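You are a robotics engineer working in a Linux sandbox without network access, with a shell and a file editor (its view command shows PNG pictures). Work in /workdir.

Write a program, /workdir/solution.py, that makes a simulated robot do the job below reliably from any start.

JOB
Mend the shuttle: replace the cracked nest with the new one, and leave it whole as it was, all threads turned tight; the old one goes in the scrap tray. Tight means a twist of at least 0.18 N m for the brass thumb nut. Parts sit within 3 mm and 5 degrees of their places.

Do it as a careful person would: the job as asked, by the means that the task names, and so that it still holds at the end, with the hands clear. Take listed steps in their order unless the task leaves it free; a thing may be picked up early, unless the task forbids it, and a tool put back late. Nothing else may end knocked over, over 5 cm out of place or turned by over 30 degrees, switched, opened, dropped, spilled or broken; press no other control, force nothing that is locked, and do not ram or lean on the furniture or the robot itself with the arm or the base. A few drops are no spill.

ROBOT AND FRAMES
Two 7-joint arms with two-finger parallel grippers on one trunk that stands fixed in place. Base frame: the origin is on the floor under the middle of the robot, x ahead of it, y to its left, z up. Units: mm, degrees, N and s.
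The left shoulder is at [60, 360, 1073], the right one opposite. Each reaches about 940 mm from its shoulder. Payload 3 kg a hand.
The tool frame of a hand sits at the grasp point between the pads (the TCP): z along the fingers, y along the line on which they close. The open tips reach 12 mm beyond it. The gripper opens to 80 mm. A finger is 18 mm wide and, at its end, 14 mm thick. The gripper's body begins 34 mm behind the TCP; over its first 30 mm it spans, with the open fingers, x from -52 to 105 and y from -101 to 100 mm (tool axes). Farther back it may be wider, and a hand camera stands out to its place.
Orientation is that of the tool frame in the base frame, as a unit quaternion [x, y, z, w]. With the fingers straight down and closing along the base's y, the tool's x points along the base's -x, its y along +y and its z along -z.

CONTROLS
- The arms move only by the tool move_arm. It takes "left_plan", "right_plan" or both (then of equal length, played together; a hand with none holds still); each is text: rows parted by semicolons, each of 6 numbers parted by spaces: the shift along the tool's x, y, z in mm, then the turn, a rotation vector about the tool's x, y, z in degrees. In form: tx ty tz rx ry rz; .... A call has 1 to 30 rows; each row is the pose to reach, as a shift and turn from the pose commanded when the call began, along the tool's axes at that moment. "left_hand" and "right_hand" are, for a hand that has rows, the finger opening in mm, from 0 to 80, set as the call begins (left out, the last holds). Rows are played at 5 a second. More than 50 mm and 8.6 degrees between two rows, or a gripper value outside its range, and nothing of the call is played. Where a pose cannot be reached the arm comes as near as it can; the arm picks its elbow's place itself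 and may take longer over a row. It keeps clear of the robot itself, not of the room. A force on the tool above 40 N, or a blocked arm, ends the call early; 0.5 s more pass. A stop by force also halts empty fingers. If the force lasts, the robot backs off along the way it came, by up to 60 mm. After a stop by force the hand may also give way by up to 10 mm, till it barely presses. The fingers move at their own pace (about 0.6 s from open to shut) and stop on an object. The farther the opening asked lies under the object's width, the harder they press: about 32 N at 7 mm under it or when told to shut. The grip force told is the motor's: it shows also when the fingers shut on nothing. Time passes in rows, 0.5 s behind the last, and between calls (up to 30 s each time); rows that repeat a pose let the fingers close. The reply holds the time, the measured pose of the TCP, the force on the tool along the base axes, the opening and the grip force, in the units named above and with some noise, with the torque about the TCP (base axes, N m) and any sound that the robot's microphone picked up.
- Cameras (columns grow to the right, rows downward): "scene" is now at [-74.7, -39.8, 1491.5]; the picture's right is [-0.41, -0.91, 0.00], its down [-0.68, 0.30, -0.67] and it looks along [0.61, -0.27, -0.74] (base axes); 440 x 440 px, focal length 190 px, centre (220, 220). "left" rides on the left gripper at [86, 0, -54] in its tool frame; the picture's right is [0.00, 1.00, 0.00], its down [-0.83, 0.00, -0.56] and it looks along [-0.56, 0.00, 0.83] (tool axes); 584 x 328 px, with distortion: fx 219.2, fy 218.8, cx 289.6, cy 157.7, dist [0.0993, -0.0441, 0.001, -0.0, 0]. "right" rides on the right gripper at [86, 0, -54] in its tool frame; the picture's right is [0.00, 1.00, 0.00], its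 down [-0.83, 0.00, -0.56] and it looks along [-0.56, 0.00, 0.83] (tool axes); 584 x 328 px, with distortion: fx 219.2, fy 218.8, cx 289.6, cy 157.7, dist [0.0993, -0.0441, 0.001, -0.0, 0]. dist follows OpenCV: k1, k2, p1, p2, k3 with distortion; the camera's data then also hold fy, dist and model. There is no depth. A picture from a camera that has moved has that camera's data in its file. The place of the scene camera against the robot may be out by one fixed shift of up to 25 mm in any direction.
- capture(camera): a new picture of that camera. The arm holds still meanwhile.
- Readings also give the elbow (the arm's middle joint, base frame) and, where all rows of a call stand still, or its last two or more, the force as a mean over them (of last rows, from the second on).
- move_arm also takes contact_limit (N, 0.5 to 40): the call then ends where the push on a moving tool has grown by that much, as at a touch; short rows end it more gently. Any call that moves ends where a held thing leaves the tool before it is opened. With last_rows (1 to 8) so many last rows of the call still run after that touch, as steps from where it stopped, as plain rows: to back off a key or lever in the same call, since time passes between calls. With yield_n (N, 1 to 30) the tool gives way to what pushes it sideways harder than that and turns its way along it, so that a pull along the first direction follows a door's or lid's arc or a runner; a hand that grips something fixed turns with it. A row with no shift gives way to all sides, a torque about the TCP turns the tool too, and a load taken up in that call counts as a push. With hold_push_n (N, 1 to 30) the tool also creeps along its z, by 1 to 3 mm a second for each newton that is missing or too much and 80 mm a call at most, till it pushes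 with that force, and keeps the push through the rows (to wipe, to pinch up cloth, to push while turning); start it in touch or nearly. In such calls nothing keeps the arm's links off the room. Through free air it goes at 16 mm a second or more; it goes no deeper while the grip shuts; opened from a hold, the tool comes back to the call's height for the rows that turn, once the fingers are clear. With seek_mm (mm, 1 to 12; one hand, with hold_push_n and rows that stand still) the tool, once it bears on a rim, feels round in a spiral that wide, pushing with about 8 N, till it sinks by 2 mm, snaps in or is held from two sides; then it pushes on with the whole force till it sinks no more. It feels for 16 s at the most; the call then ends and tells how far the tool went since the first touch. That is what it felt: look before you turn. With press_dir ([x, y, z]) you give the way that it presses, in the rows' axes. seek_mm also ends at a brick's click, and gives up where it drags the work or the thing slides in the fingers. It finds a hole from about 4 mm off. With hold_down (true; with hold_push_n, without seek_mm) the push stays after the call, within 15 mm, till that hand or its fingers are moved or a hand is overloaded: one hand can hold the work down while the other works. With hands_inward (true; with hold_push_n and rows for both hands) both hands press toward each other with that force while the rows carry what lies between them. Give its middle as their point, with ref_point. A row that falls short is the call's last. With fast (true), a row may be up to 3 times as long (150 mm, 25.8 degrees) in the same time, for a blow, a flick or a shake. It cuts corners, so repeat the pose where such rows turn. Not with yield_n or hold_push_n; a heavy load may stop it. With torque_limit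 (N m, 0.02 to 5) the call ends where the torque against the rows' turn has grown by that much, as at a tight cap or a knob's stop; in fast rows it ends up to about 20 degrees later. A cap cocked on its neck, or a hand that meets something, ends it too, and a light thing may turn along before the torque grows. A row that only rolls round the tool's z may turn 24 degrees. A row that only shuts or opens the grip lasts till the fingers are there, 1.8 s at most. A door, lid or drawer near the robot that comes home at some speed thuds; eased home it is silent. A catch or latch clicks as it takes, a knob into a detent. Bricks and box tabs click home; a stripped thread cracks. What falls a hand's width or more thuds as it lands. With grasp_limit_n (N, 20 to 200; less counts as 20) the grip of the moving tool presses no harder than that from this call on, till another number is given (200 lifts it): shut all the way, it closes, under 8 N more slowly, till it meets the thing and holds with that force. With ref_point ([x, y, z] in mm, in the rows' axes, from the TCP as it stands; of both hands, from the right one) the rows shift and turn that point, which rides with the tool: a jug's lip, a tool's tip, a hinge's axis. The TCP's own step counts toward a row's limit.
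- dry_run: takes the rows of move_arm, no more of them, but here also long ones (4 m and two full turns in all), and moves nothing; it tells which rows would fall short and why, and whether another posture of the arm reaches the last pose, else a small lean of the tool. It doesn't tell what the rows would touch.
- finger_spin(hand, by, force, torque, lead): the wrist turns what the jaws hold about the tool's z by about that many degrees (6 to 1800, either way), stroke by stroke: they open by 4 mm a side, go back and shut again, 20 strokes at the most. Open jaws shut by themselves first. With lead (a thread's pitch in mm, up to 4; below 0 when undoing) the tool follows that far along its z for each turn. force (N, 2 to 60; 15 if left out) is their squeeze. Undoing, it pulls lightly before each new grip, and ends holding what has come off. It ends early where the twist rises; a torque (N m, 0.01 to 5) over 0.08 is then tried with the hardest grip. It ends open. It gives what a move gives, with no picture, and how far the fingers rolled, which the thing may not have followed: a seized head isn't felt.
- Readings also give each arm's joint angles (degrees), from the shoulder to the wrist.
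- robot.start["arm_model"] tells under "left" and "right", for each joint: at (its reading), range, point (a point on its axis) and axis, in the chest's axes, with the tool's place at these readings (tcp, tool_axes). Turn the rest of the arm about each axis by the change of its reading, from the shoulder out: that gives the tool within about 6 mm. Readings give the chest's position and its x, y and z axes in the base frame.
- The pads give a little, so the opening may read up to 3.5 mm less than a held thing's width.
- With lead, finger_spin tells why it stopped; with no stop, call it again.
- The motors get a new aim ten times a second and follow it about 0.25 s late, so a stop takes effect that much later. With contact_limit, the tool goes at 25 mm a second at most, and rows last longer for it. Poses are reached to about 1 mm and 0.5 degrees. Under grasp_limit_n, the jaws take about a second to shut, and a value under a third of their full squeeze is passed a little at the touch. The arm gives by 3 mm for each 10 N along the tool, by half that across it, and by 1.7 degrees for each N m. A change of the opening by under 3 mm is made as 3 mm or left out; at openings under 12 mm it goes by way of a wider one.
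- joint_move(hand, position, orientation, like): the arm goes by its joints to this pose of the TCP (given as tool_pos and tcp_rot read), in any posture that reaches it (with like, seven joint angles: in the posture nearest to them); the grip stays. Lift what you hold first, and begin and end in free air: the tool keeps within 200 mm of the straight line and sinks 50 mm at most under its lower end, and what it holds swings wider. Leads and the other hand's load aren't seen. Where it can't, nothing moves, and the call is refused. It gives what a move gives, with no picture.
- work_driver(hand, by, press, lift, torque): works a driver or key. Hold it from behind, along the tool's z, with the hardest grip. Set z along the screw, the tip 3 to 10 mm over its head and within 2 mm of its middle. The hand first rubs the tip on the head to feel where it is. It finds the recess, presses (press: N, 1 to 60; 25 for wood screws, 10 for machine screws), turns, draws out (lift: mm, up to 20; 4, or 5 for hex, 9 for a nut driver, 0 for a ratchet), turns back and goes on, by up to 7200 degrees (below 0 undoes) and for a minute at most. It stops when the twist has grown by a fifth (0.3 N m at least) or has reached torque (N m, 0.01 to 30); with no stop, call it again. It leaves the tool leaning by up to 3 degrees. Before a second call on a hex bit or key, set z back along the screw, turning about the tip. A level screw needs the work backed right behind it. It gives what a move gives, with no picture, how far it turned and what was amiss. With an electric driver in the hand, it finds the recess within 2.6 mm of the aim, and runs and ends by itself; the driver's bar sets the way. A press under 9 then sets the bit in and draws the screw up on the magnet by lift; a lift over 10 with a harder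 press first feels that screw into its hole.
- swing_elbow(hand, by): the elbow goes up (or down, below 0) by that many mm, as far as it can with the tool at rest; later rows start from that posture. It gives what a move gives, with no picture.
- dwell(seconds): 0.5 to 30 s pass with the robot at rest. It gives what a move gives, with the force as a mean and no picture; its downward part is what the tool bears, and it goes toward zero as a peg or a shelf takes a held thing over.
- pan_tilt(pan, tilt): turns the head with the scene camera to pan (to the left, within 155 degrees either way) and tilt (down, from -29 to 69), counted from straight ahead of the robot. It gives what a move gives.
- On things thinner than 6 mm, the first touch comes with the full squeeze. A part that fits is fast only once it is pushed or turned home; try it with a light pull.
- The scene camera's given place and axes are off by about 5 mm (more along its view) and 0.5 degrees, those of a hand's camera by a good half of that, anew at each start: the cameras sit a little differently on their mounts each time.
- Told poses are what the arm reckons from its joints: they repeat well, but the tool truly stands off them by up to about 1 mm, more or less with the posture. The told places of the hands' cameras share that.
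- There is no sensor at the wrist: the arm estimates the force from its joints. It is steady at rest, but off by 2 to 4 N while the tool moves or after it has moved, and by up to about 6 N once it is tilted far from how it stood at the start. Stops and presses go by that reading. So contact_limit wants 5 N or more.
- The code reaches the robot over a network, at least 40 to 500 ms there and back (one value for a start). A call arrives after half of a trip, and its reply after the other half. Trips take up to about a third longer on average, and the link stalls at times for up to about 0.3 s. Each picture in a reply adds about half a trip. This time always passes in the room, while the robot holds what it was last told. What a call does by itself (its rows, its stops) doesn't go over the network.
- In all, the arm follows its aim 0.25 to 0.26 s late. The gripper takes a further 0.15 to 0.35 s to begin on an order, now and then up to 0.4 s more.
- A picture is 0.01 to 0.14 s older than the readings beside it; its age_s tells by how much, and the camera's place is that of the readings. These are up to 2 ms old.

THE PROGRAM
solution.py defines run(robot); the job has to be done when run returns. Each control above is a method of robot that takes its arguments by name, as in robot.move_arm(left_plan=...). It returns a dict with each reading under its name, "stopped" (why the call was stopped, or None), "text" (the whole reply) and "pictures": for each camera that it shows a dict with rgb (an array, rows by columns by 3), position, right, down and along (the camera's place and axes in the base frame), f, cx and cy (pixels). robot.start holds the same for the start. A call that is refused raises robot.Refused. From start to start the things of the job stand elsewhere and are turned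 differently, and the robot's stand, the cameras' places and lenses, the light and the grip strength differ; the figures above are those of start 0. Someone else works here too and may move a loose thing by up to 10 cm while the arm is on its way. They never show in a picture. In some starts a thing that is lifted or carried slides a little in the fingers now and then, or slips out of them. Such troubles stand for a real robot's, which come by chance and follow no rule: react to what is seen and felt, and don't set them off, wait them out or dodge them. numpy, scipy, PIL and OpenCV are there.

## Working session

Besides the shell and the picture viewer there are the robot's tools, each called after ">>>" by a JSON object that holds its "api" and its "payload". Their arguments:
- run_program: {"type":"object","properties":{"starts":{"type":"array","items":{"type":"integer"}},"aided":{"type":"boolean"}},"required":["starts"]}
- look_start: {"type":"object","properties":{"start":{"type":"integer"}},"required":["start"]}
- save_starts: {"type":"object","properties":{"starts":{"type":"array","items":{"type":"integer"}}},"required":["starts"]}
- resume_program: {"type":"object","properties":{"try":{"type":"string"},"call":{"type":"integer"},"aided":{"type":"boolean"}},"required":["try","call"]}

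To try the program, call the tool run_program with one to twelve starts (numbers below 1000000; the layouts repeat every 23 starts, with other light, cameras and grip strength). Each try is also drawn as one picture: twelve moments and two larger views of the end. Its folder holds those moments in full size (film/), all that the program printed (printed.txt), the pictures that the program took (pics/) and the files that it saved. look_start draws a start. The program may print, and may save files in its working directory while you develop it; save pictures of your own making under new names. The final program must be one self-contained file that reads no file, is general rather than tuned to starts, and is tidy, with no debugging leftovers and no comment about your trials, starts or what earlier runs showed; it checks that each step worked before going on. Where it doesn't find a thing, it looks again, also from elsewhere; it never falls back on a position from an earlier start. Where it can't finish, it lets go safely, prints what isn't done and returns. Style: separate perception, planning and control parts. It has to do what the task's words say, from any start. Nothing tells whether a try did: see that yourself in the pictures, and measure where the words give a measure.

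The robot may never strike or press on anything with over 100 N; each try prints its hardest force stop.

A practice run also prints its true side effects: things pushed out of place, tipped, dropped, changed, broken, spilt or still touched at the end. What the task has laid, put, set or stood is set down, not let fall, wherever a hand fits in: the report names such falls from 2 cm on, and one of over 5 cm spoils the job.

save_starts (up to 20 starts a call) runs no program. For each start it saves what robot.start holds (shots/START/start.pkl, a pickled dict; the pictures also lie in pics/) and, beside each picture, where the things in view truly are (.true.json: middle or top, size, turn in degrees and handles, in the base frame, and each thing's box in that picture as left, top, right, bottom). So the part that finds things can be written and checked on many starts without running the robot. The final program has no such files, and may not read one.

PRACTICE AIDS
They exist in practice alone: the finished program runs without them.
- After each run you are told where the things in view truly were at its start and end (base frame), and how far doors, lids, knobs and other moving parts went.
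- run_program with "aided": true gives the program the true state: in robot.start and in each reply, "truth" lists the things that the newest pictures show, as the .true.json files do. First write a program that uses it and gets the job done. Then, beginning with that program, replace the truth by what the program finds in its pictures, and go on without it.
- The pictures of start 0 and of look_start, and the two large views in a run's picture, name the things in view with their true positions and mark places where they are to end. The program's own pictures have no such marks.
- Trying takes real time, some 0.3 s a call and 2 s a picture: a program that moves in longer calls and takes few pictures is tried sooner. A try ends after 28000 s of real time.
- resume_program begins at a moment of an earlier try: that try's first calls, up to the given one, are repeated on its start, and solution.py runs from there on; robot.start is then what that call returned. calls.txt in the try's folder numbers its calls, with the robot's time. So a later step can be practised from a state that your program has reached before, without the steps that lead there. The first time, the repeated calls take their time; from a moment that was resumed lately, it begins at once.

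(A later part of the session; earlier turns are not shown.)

View /workdir/tmp/m0.png

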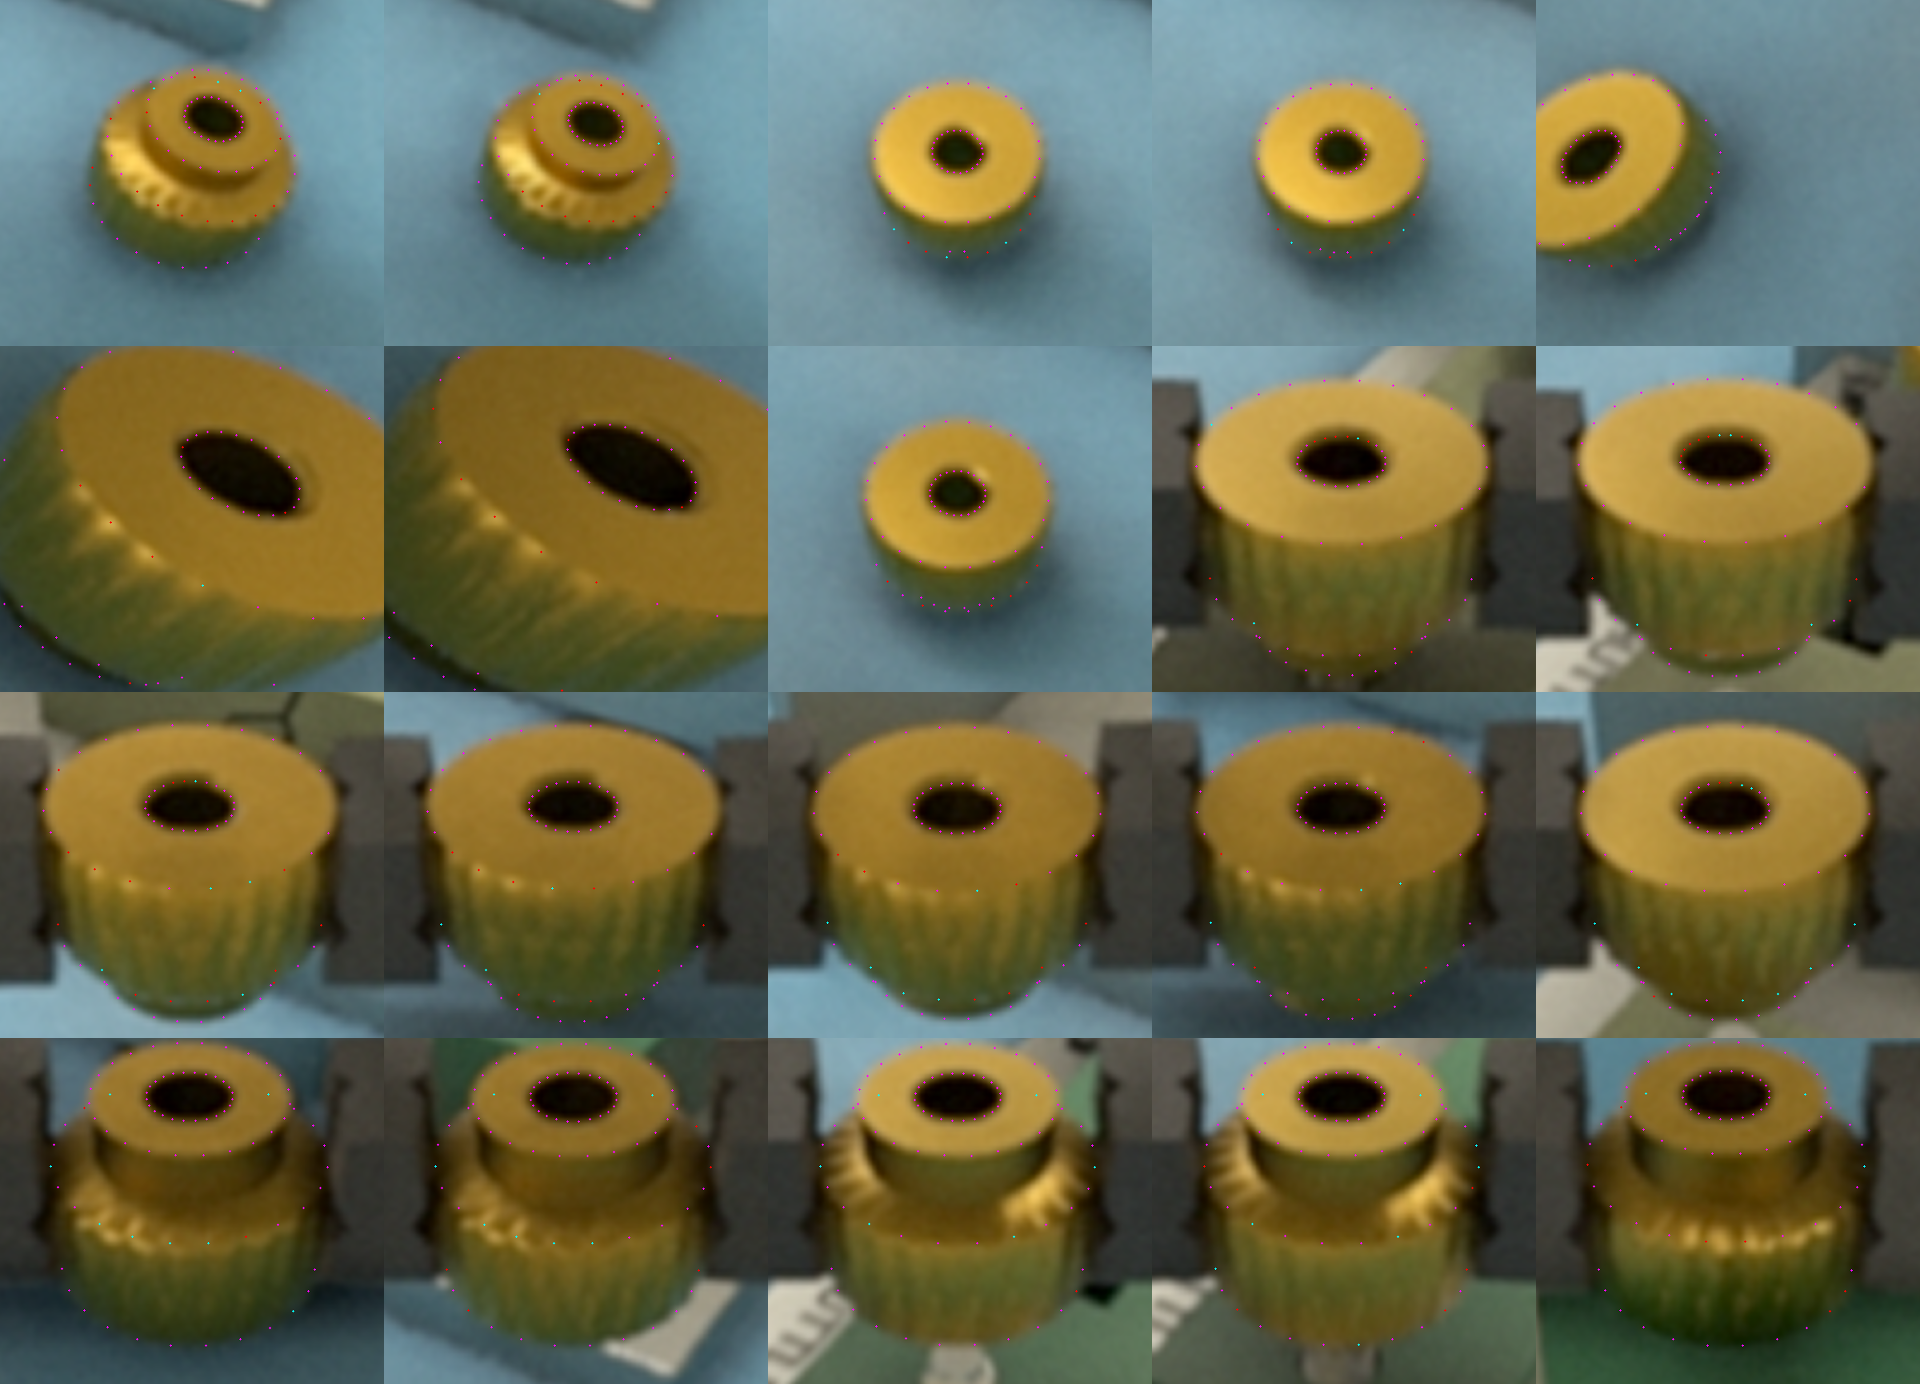

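```bash
cd /workdir; ls; ls dev dev/src dev/ex tmp; wc -l dev/src/*; cat dev/src/10_geometry.py dev/src/20_shapes.py
```

```text
dev
pics
runs
shots
solution.py
start0
tab.py
tmp
dev:
cam.py
ds.py
ex
kin.py
lib0.py
load.py
mont.py
ov.py
src

dev/ex:
data1.py

dev/src:
10_geometry.py
20_shapes.py
30_view.py
40_find.py
45_room.py

tmp:
a.png
b.png
col.py
dims.pkl
dims.py
dims2.py
dims3.pkl
dims3.py
dims4.pkl
dims4.py
dims5.py
grid.py
m0.png
m1.png
m2.png
pick.py
rooms.pkl
s0.png
show.py
shuttles.pkl
t1.py
t2.py
t3.py
t4.py
t5.py
t6.py
t7.py
t8.py
t9.py
  186 dev/src/10_geometry.py
   87 dev/src/20_shapes.py
  176 dev/src/30_view.py
  171 dev/src/40_find.py
   86 dev/src/45_room.py
  706 total
import collections
import functools
import itertools

import cv2
import numpy as np
from scipy import ndimage
from scipy.spatial import ConvexHull
from scipy.spatial.transform import Rotation


# =============================================================================
# Geometry (mm and degrees; poses of things are 4 x 4 matrices)
# =============================================================================

LOWEST_YAW = -135.0


def turn(axis, degrees):
    """The pose that turns about the x, y or z axis."""
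    i, j = {'x': (1, 2), 'y': (2, 0), 'z': (0, 1)}[axis]
    c, s = np.cos(np.radians(degrees)), np.sin(np.radians(degrees))
    pose = np.eye(4)
    pose[[i, i, j, j], [i, j, i, j]] = c, -s, s, c
    return pose


def shift(x=0.0, y=0.0, z=0.0):
    pose = np.eye(4)
    pose[:3, 3] = x, y, z
    return pose


def nudge(change):
    """The pose of a shift (first three numbers) and a rotation vector (last three)."""
    pose = shift(*change[:3])
    pose[:3, :3] = cv2.Rodrigues(np.radians(np.asarray(change[3:6], float)))[0]
    return pose


def inverse(pose):
    back = np.eye(4)
    back[:3, :3] = pose[:3, :3].T
    back[:3, 3] = -pose[:3, :3].T @ pose[:3, 3]
    return back


def carry(pose, points):
    return np.asarray(points, float) @ pose[:3, :3].T + pose[:3, 3]


def heading(vector):
    return np.degrees(np.arctan2(vector[1], vector[0]))


def tilt_of(pose):
    """The angle between a thing's own z axis and the vertical."""
    return np.degrees(np.arccos(np.clip(pose[2, 2], -1, 1)))


def ring(radius, z, x=0.0, y=0.0, count=24):
    a = np.linspace(0, 2 * np.pi, count + 1)
    return np.c_[x + radius * np.cos(a), y + radius * np.sin(a), np.full(count + 1, float(z))]


def oblong(xs, ys, z):
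    return np.array([(xs[i], ys[j], z) for i, j in ((0, 0), (1, 0), (1, 1), (0, 1), (0, 0))], float)


def tool_pose(at, yaw=0.0, lean=0.0, roll=0.0):
    """The tool pointing down, turned about the vertical, then about its own y and x."""
    return shift(*at) @ turn('z', yaw) @ turn('y', 180 + lean) @ turn('x', roll)


def tool_angles(pose):
    """Yaw, lean and roll of a tool pose; the yaw counts through the range of the wrist without a jump."""
    yaw = (heading(-pose[:, 0]) - LOWEST_YAW) % 360 + LOWEST_YAW
    return np.array([yaw, np.degrees(np.arcsin(pose[2, 0].clip(-1, 1))), heading(-pose[2, 2:0:-1])])


def angle_between(a, b):
    return np.degrees(np.arccos(np.clip((np.trace(a[:3, :3].T @ b[:3, :3]) - 1) / 2, -1, 1)))


def glide(start, end, step=45.0, swing=8.0):
    """Evenly spaced tool poses from the start (left out) to the end."""
    a, b = (np.r_[pose[:3, 3], tool_angles(pose)] for pose in (start, end))
    count = int(np.ceil(max(np.linalg.norm(b[:3] - a[:3]) / step, np.abs(b - a)[3:].sum() / swing, 1)))
    return [tool_pose(c[:3], *c[3:]) for c in np.linspace(a, b, count + 1)[1:]]


class Solid:
    """A convex body, given by its corners."""

    def __init__(self, corners):
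        self.corners = np.asarray(corners, float)
        self.planes = np.unique(ConvexHull(self.corners).equations.round(5), axis=0)

    @classmethod
    def box(cls, xs, ys, zs):
        return cls(list(itertools.product(xs, ys, zs)))

    @classmethod
    def drum(cls, radius, zs, x=0.0, y=0.0):
        return cls(np.vstack([ring(radius, z, x, y, 16)[:-1] for z in zs]))

    def surface(self, spacing):
        """Points all over the body's faces."""
        points = [self.corners]
        for a, b, c in self.corners[ConvexHull(self.corners).simplices]:
            count = int(np.linalg.norm([a - b, b - c, c - a], axis=1).max() / spacing) + 1
            points.append([a + ((b - a) * i + (c - a) * j) / count
                           for i in range(count + 1) for j in range(count + 1 - i)])
        points = np.vstack(points)
        kept = np.unique(np.round(points / spacing), axis=0, return_index=True)[1]
        return np.vstack([self.corners, points[kept]])

    def gap(self, points):
        """Distance of the points from the body (a lower bound; below zero inside)."""
        return (points @ self.planes[:, :3].T + self.planes[:, 3]).max(-1)

    def hides(self, eye, points, skin=0.5):
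        """Whether the body, less a thin skin, lies between the eye and each point."""
        near = self.planes[:, :3] @ eye + self.planes[:, 3] + skin
        slope = (points - eye) @ self.planes[:, :3].T
        cross = -near / np.where(np.abs(slope) < 1e-9, 1e-9, slope)
        enter = np.where(slope < -1e-9, cross, 0.0).max(1)
        leave = np.where(slope > -1e-9, cross, 1.0).min(1)
        return enter < np.minimum(leave, 1.0)


class Shape:
    """Convex bodies, and the lines on them that show as edges in a picture."""

    def __init__(self, solids, lines=(), spacing=4.0):
        self.solids = list(solids)
        self.corners = np.vstack([solid.corners for solid in self.solids])
        points, tangents = [np.zeros((0, 3))], [np.zeros((0, 3))]
        for line in lines:
            for a, b in zip(line[:-1], line[1:]):
                a, b = np.asarray(a, float), np.asarray(b, float)
                length = np.linalg.norm(b - a)
                count = max(1, int(length / spacing))
                points.append(a + np.outer((np.arange(count) + 0.5) / count, b - a))
                tangents.append(np.tile((b - a) / length, (count, 1)))
        self.points, self.tangents = np.vstack(points), np.vstack(tangents)

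    def surface(self):
        return np.vstack([solid.surface(np.clip(np.ptp(solid.corners, axis=0).min() / 4, 6, 18))
                          for solid in self.solids])

    def core(self):
        """Points that lie well inside the shape's outline from any side."""
        return np.vstack([0.75 * solid.surface(np.ptp(solid.corners, axis=0).max() / 12) + 0.25 * solid.corners.mean(0)
                          for solid in self.solids])


class Thing:
    """A shape at a pose."""

    def __init__(self, shape, pose):
        self.shape, self.pose = shape, pose

    @property
    def at(self):
        return self.pose[:3, 3]

    def moved(self, pose):
        return Thing(self.shape, pose @ self.pose)

    def gap(self, points):
        local = carry(inverse(self.pose), points)
        return np.min([solid.gap(local) for solid in self.shape.solids], axis=0)

    def hides(self, eye, points):
        back = inverse(self.pose)
        eye, points = carry(back, eye), carry(back, points)
        return np.any([solid.hides(eye, points) for solid in self.shape.solids], axis=0)

    def lowest(self):
        return carry(self.pose, self.shape.corners)[:, 2].min()

    def highest(self):
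        return carry(self.pose, self.shape.corners)[:, 2].max()


# =============================================================================
# What is known beforehand: the shapes of the hand and of the parts
# =============================================================================

# The hand, in the tool's frame. A finger's own y starts at its pad.
CAMERA_SEAT = shift(86.4, 0, -54.2) @ turn('y', -34.2) @ turn('z', 90)
FINGER = Shape([Solid.box((-9, 9), (-1, 14), (-6, 12)),
                Solid([(x, y, z) for x in (-10, 10) for y, z in ((6, -6), (15, -6), (14, -24), (25, -24))]),
                Solid.box((-11, 11), (8, 26), (-36, -22))])
FINGER_MARKS = Shape([Solid.box((-1, 1), (15, 17), (-36, -34))],
                     [[(8.9, 1.5, 9.5), (8.9, 12.5, 9.5)], [(8.9, 9.3, -5), (8.9, 9.3, 9)],
                      [(8.9, 14.2, -5), (8.9, 14.2, 9)], [(7.5, 7.9, -5.9), (-7.5, 7.9, -5.9)],
                      [(-8.9, 1, -5.3), (-8.9, 6.5, -5.3)]], spacing=1.6)
PALM = Shape([Solid([(side * x, y, z) for side in (-1, 1) for y in (-101, 101)
                     for x, z in ((19, -34), (27, -55), (32, -125))]),
              Solid.box((-53, -25), (-18, 18), (-85, -44)),
              Solid([(x, y, z) for y in (-17, 17) for x, z in ((97, -46), (115, -70), (92, -87), (30, -97), (74, -60))]),
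              Solid.drum(47, (-290, -105)),
              Solid.drum(24, (-160, -110), -50, -50)])
OPEN = 80.0

# Colours as ranges of hue and a least strength, with the blue mat as the reference.
MAT_CHROMA = np.array([-0.48, -0.30])
HUES = {'blue': (190, 235, 0.27), 'green': (130, 185, 0.22), 'olive': (80, 130, 0.12),
        'brass': (62, 115, 0.45), 'orange': (5, 75, 0.25)}
MAT_RIM = 14.0

# The thumb nut, from the middle of its head; the collar is below.
NUT = Shape([Solid.drum(13.7, (-5.7, 5.7)), Solid.drum(8.5, (-11.8, -5))],
            [ring(13.2, 6.1), ring(4.5, 5.8, count=10), ring(13.0, -5.8),
             ring(8.5, -12, count=16), ring(4.5, -12, count=10)])
NUT_DROP, NUT_WIDTH, PITCH = 12.0, 27.0, 1.25

# The nest, from its middle: two stud holes, and a pocket on top.
STUDS = (-38.0, 38.0)
NEST = Shape([Solid.box((-52, 52), (-20, 20), (-11.8, 11.8))],
             [oblong((-51.7, 51.7), (-19.9, 19.9), z) for z in (-11.8, 11.7)]
             + [[(x, y, -11), (x, y, 11)] for x in (-51.7, 51.7) for y in (-19.9, 19.9)]
             + [oblong((-12.9, 12.9), (-7.9, 7.9), 11.7)]
             + [ring(4.6, z, x, count=10) for x in STUDS for z in (-11.8, 11.7)])
NEST_DROP, NEST_WIDTH = 12.0, 40.0

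# The tray, from the middle of its underside.
TRAY_FLOOR, TRAY_INSIDE = 4.0, np.array([77.0, 52.0])
TRAY = Shape([Solid.box((-75, 75), (-50, 50), (0, TRAY_FLOOR))]
             + [Solid([(x, side * y, z) for x in (-73, 73) for y, z in ((49, 1), (52, 1), (52, 40), (54.5, 40))])
                for side in (-1, 1)]
             + [Solid([(side * x, y, z) for y in (-48, 48) for x, z in ((74, 1), (77, 1), (77, 40), (79.5, 40))])
                for side in (-1, 1)],
             [[(-68, side * 54.3, 39.6), (68, side * 54.3, 39.6)] for side in (-1, 1)]
             + [[(side * 79.3, -43, 39.6), (side * 79.3, 43, 39.6)] for side in (-1, 1)])

# The shuttle, from the bench under the middle of its nest; x points to its end wall and handle.
PLATE_TOP, STUD_TOP = 12.0, 45.0
SHUTTLE = Shape([Solid.box((-79, 100), (-51, 51), (0, PLATE_TOP - 0.2)),
                 Solid.box((100, 105), (-63, 63), (0, 58)),
                 Solid.box((104, 146), (-48, 48), (22, 36))]
                + [Solid.drum(4, (PLATE_TOP - 1, STUD_TOP), x) for x in STUDS],
                [[(100, 51.3, 12), (-79.3, 51.3, 12), (-79.3, -51.3, 12), (100, -51.3, 12)],
                 [(100, -62.9, 58), (100, 62.9, 58)]]
                + [ring(4.6, 13.6, x, y, 10) for x in (-68, 84) for y in (-40, 40)])
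NEST_SEAT = shift(z=PLATE_TOP + NEST_DROP)
NUT_SEATS = [shift(x, 0, PLATE_TOP + 2 * NEST_DROP + NUT_DROP) for x in STUDS]


class Kind:
    """A kind of loose part: its shape and colour, the ways it can lie on a level top, and the yaws to try."""

    def __init__(self, shape, colour, rests, yaws, guesses=2):
        self.shape, self.colour, self.yaws, self.guesses = shape, colour, yaws, guesses
        self.rests = [shift(z=-Thing(shape, rest).lowest()) @ rest for rest in rests]


NEST_RESTS = [turn('x', tilt) for tilt in (0, 180, 90, -90)] + [turn('y', 90), turn('y', 90) @ turn('x', 180)]
NUT_KIND = Kind(NUT, 'brass', [turn('x', tilt) for tilt in (0, 180, 90, 49)], range(0, 360, 30), 3)
NEW_KIND = Kind(NEST, 'green', NEST_RESTS, range(0, 180, 15))
OLD_KIND = Kind(NEST, 'olive', NEST_RESTS, range(0, 180, 15))
TRAY_KIND = Kind(TRAY, 'orange', [np.eye(4)], range(0, 180, 15), 6)
NUTS = ('first nut', 'second nut')
KINDS = {'tray': TRAY_KIND, 'old nest': OLD_KIND, 'new nest': NEW_KIND, **dict.fromkeys(NUTS, NUT_KIND)}


def fingers_at(opening, shape=FINGER):
    """Both fingers in the tool's frame."""
    return [Thing(shape, np.diag([1.0, side, 1.0, 1.0]) @ shift(y=opening / 2)) for side in (1, -1)]
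```

```bash
cd /workdir; cat dev/src/30_view.py dev/src/45_room.py
```

```text
# =============================================================================
# Perception: pictures and model fitting
# =============================================================================

class Camera:
    """What is learnt about the hand camera: its true seat on the hand, and its colour cast."""

    def __init__(self):
        self.error = np.zeros(6)
        self.cast = None

    def seat(self, error=None):
        return CAMERA_SEAT @ nudge(self.error if error is None else error)


class View:
    """One picture of the hand camera, straightened; `cover` is what the hand itself puts in front of it."""

    def __init__(self, picture, tool, opening, camera):
        self.tool, self.opening, self.camera = tool, opening, camera
        self.focal = np.array([picture['f'], picture.get('fy', picture['f'])], float)
        self.centre = np.array([picture['cx'], picture['cy']], float)
        lens = np.array([[self.focal[0], 0, self.centre[0]], [0, self.focal[1], self.centre[1]], [0, 0, 1]])
        rgb = np.asarray(picture['rgb'], np.float32)
        self.height, self.width = rgb.shape[:2]
        u, v = cv2.initUndistortRectifyMap(lens, np.asarray(picture.get('dist', np.zeros(5)), float),
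                                           None, lens, (self.width, self.height), cv2.CV_32FC1)
        self.rgb = cv2.remap(rgb, u, v, cv2.INTER_CUBIC, borderMode=cv2.BORDER_REPLICATE).clip(0, 255)
        self.framed = (u > 1) & (u < self.width - 2) & (v > 1) & (v < self.height - 2)
        self.smooth = cv2.GaussianBlur(self.rgb, (0, 0), 0.6)
        self.colours = self._sort_colours()
        self.cover = [finger.moved(tool) for finger in fingers_at(opening)]

    def _sort_colours(self):
        """Masks of the colours that matter, by hue, with the blue mat as the reference for white."""
        level = np.log(self.smooth + 4)
        chroma = np.dstack([level[..., 0] - level[..., 1], level[..., 1] - level[..., 2]])
        if self.camera.cast is None:
            blue = (chroma[..., 0] < -0.12) & (chroma.sum(2) < -0.25) & (chroma[..., 1] < 0.05)
            blue &= self.smooth[..., 1] > 40
            if blue.mean() > 0.04:
                self.camera.cast = np.median(chroma[blue], axis=0) - MAT_CHROMA
        if self.camera.cast is not None:
            chroma = chroma - self.camera.cast
        hue = np.degrees(np.arctan2(chroma[..., 1], chroma[..., 0])) % 360
        strength = np.hypot(chroma[..., 0], chroma[..., 1])
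        masks = {name: (hue > low) & (hue < high) & (strength > least) & self.framed
                 for name, (low, high, least) in HUES.items()}
        blues = self.smooth[..., 2]
        masks['mat'] = masks['blue'] & (blues > 0.62 * np.median(blues[masks['blue']] if masks['blue'].any() else 0))
        return masks

    def eye(self, error=None):
        """The camera's pose in the base frame."""
        return self.tool @ self.camera.seat(error)

    def project(self, points, eye=None):
        local = carry(inverse(self.eye() if eye is None else eye), points)
        return local[..., :2] / np.maximum(local[..., 2:], 1.0) * self.focal + self.centre

    def rays(self, pixels):
        """The directions, in the base frame, in which pixels look."""
        local = np.c_[(np.reshape(pixels, (-1, 2)) - self.centre) / self.focal, np.ones(np.size(pixels) // 2)]
        return local @ self.eye()[:3, :3].T

    def onto_level(self, pixels, z):
        """Where the rays through pixels meet a level plane; those that do not are left out."""
        origin, rays = self.eye()[:3, 3], self.rays(pixels)
        rays = rays[rays[:, 2] < -0.1]
        return origin + rays * (z - origin[2]) / rays[:, 2:]

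    def look_up(self, mask, pixels):
        """A mask's values at the pixels; False outside the picture."""
        u, v = np.round(pixels.clip(-1, 9999)).astype(int).T
        inside = (u >= 0) & (u < self.width) & (v >= 0) & (v < self.height)
        return inside & mask[v.clip(0, self.height - 1), u.clip(0, self.width - 1)]

    def patch(self, things):
        """The window of the picture in which the things lie, and the mask of them in it."""
        eye, hulls = self.eye(), []
        for thing in things:
            for solid in thing.shape.solids:
                corners = carry(thing.pose, solid.corners)
                if ((corners - eye[:3, 3]) @ eye[:3, 2]).min() > 5:
                    pixels = np.round(self.project(corners, eye).clip(-4000, 4000) * 8).astype(np.int32)
                    hulls.append(cv2.convexHull(pixels)[:, 0])
        every = np.vstack(hulls or [np.zeros((1, 2), np.int32)]) // 8
        size = np.array([self.width, self.height], np.int32)
        low = every.min(0).clip(0, size - 1)
        high = (every.max(0) + 2).clip(low + 1, size)
        mask = np.zeros((high - low)[::-1], np.uint8)
        for hull in hulls:
            cv2.fillConvexPoly(mask, (hull - 8 * low).astype(np.int32), 1, cv2.LINE_8, 3)
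        return np.s_[low[1]:high[1], low[0]:high[0]], mask

    def outline(self, things, grow=0):
        """The mask of the pixels that the things cover."""
        whole = np.zeros((self.height, self.width), np.uint8)
        window, mask = self.patch(things)
        whole[window] = mask
        return cv2.dilate(whole, np.ones((2 * grow + 1,) * 2, np.uint8)) > 0

    def trace(self, thing, eye, hiders, reach):
        """Search across the thing's visible lines for edges in the picture.

        Gives the numbers of the model points, the unit normals of their lines,
        the pixels of the edges and how clear each edge is (0 to 1).
        """
        points = carry(thing.pose, thing.shape.points)
        pixels = self.project(points, eye)
        along = self.project(points + thing.shape.tangents @ thing.pose[:3, :3].T * 0.1, eye) - pixels
        seen = self.look_up(self.framed, pixels)
        for hider in [thing, *hiders]:
            seen &= ~hider.hides(eye[:3, 3], points)
        index = np.flatnonzero(seen)
        if not len(index):
            return index, np.zeros((0, 2)), np.zeros((0, 2)), np.zeros(0)
        pixels, along = pixels[index], along[index]
        along /= np.linalg.norm(along, axis=1, keepdims=True) + 1e-9
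        normals = along[:, ::-1] * [-1, 1]

        steps = np.arange(-np.ceil(2 * reach) - 2, np.ceil(2 * reach) + 3) / 2
        profile = 0
        for side in (-1, 0, 1):
            grid = (pixels + side * along)[:, None] + steps[:, None] * normals[:, None]
            profile = profile + cv2.remap(self.smooth, grid.astype(np.float32), None, cv2.INTER_LINEAR) / 3
        rise = np.linalg.norm(profile[:, 2:] - profile[:, :-2], axis=2)
        middle, steps = rise[:, 1:-1], steps[2:-2]
        peaks = (middle >= rise[:, :-2]) & (middle > rise[:, 2:])
        best = (np.sqrt(middle) * peaks * np.exp(-(steps / reach) ** 2)).argmax(1)
        rows = np.arange(len(index))
        before, peak, after = (rise[rows, best + k] for k in range(3))
        offset = steps[best] + 0.25 * (after - before) / np.maximum(2 * peak - before - after, 1e-6)
        contrast = peak / (np.linalg.norm(profile[rows, best + 2], axis=1) + 40)
        clear = np.clip((contrast - 0.015) / 0.05, 0, 1) * peaks[rows, best]
        return index, normals, pixels + np.clip(offset, -reach - 1, reach + 1)[:, None] * normals, clear


def fit_edges(model, start, spread, reaches=(4.0, 3.0, 2.0, 1.5)):
    """Adjust parameters till the model's lines lie on edges in the pictures.

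    model(parameters) lists (view, camera pose, thing, things that may hide it);
    spread tells how far each parameter may be from its start. Gives the
    parameters and the share of the visible model points that found their edge.
    """
    start, spread = np.asarray(start, float), np.asarray(spread, float)
    now, share = start.copy(), 0.0
    for reach in reaches:
        traces = [view.trace(thing, eye, hiders, reach) for view, eye, thing, hiders in model(now)]
        clear = np.concatenate([trace[3] for trace in traces])
        if len(clear) < 8:
            return start, 0.0

        def misses(parameters):
            return np.concatenate([
                ((view.project(carry(thing.pose, thing.shape.points[index]), eye) - edges) * normals).sum(1)
                for (view, eye, thing, _), (index, normals, edges, _) in zip(model(parameters), traces)])

        miss = misses(now)
        slopes = np.array([(misses(now + 0.01 * step) - miss) / 0.01 for step in np.diag(spread)]).T
        for scale in (0.6 * reach, 0.4 * reach, 0.3 * reach):
            weighted = slopes.T * clear / (1 + (miss / scale) ** 2)
            step = -np.linalg.solve(weighted @ slopes + np.eye(len(now)), weighted @ miss + (now - start) / spread)
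            now, miss = now + step * spread, miss + slopes @ step
        share = float(np.mean(np.sqrt(clear) * np.exp(-(miss / 1.0) ** 2)))
    return now, share


def blobs(mask, least, most=8):
    """The middles of the largest patches of a mask."""
    closed = cv2.morphologyEx(mask.astype(np.uint8), cv2.MORPH_CLOSE, np.ones((3, 3), np.uint8))
    _, _, stats, middles = cv2.connectedComponentsWithStats(closed)
    areas = stats[1:, cv2.CC_STAT_AREA]
    return [middles[1 + i] for i in np.argsort(-areas)[:most] if areas[i] >= least]


# =============================================================================
# Perception: the free room over the bench
# =============================================================================

def mat_mask(view, things):
    """The large patches of bare mat in a view."""
    mat = view.colours['mat'] & ~view.outline(things + view.cover, 1)
    mat = cv2.morphologyEx(mat.astype(np.uint8), cv2.MORPH_OPEN, np.ones((3, 3), np.uint8))
    _, labels, stats, _ = cv2.connectedComponentsWithStats(mat)
    areas = np.r_[0, stats[1:, cv2.CC_STAT_AREA]]
    return (areas > max(0.03 * areas.max(), 300))[labels]


class Room:
    """A map of what stands on the bench besides the known things.

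    Wherever a view shows the mat, nothing is in the way of that ray. What stands
    behind the mat is taken to lean back no less than the instruction card, a wall
    rises at the mat's right edge, and all else that was not seen counts as taken.
    """

    CELL, CARD_SLOPE = 6.0, 2.75

    def __init__(self, views, things, centre):
        self.bench = centre[2]
        self.origin = centre - [330, 480, 0]
        self.grid = self.origin + self.CELL * np.moveaxis(np.indices((115, 160, 56)), 0, -1)
        self.wall = self._find_wall(views, things, centre)
        heights = self._carve(views, things)
        bare = ndimage.binary_closing(heights == 0, iterations=2)
        self.to_bare = ndimage.distance_transform_edt(~bare, self.CELL)
        self.to_bare[[0, -1], :] = self.to_bare[:, [0, -1]] = np.inf
        self.to_clutter = ndimage.distance_transform_edt(bare, self.CELL)

        x = self.grid[:, :, 0, 0]
        first, last = np.where(bare, x, np.inf).min(0), np.where(bare, x, -np.inf).max(0)
        heights = np.where(x > last, np.minimum(heights, self.CARD_SLOPE * (x - last)), heights)
        front = np.percentile(first[np.isfinite(first)], 50)
        heights[bare | (x < front + self.CELL) | (self.wall_gap(self.grid[:, :, 0]) < MAT_RIM + 2 * self.CELL)] = 0
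        self.heights = heights
        taken = self.grid[..., 2] - self.bench + self.CELL <= heights[..., None]
        self.gaps = (ndimage.distance_transform_edt(~taken, self.CELL) - self.CELL).astype(np.float32)

    def _find_wall(self, views, things, centre):
        """The wall's plane, from the longest edge of the mat's outline that faces right."""
        rim = np.vstack([view.onto_level(np.argwhere(mat_mask(view, things))[:, ::-1], self.bench) for view in views])
        rim = rim[np.abs(rim - centre).max(1) < 480, :2]
        hull = ConvexHull(rim)
        lengths = np.linalg.norm(np.diff(rim[hull.simplices], axis=1)[:, 0], axis=1)
        edge = hull.equations[np.argmax(lengths * (hull.equations[:, 1] < -0.8))]
        return np.r_[-edge[:2], 0, MAT_RIM - edge[2]]

    def _carve(self, views, things):
        """For each cell, the height from which the views show it to be free."""
        points = self.grid.reshape(-1, 3)
        free, hidden, foreign = np.zeros((3, len(points)), bool)
        for view in views:
            pixels = view.project(points)
            mat = mat_mask(view, things)
            known = view.outline(things, 3) | view.outline(things, 14) & view.colours['blue']
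            free |= view.look_up(mat, pixels)
            hidden |= view.look_up(known, pixels)
            foreign |= view.look_up(view.framed & ~mat & ~known & ~view.outline(view.cover, 4), pixels)
        free = (free | hidden & ~foreign).reshape(self.grid.shape[:3])
        return np.where(free.any(2), self.CELL * free.argmax(2), np.inf)

    def _read(self, table, points):
        cells = np.round((points - self.origin)[..., :table.ndim] / self.CELL).astype(int)
        return table[tuple(np.moveaxis(cells.clip(0, np.array(table.shape) - 1), -1, 0))]

    def wall_gap(self, points):
        return points @ self.wall[:3] + self.wall[3]

    def gap(self, points):
        """Distance of the points from the wall and from what stands on the bench."""
        return np.minimum(self._read(self.gaps, points), self.wall_gap(points))

    def bears(self, thing):
        """Whether a thing is over the mat, unlike a print on the card or the floor beyond the bench."""
        return np.median(self._read(self.to_bare, carry(thing.pose, thing.shape.corners))) < 20

    def bare_radius(self, points):
        """How far the mat is bare round the points, known things aside."""
        return self._read(self.to_clutter, points)
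```

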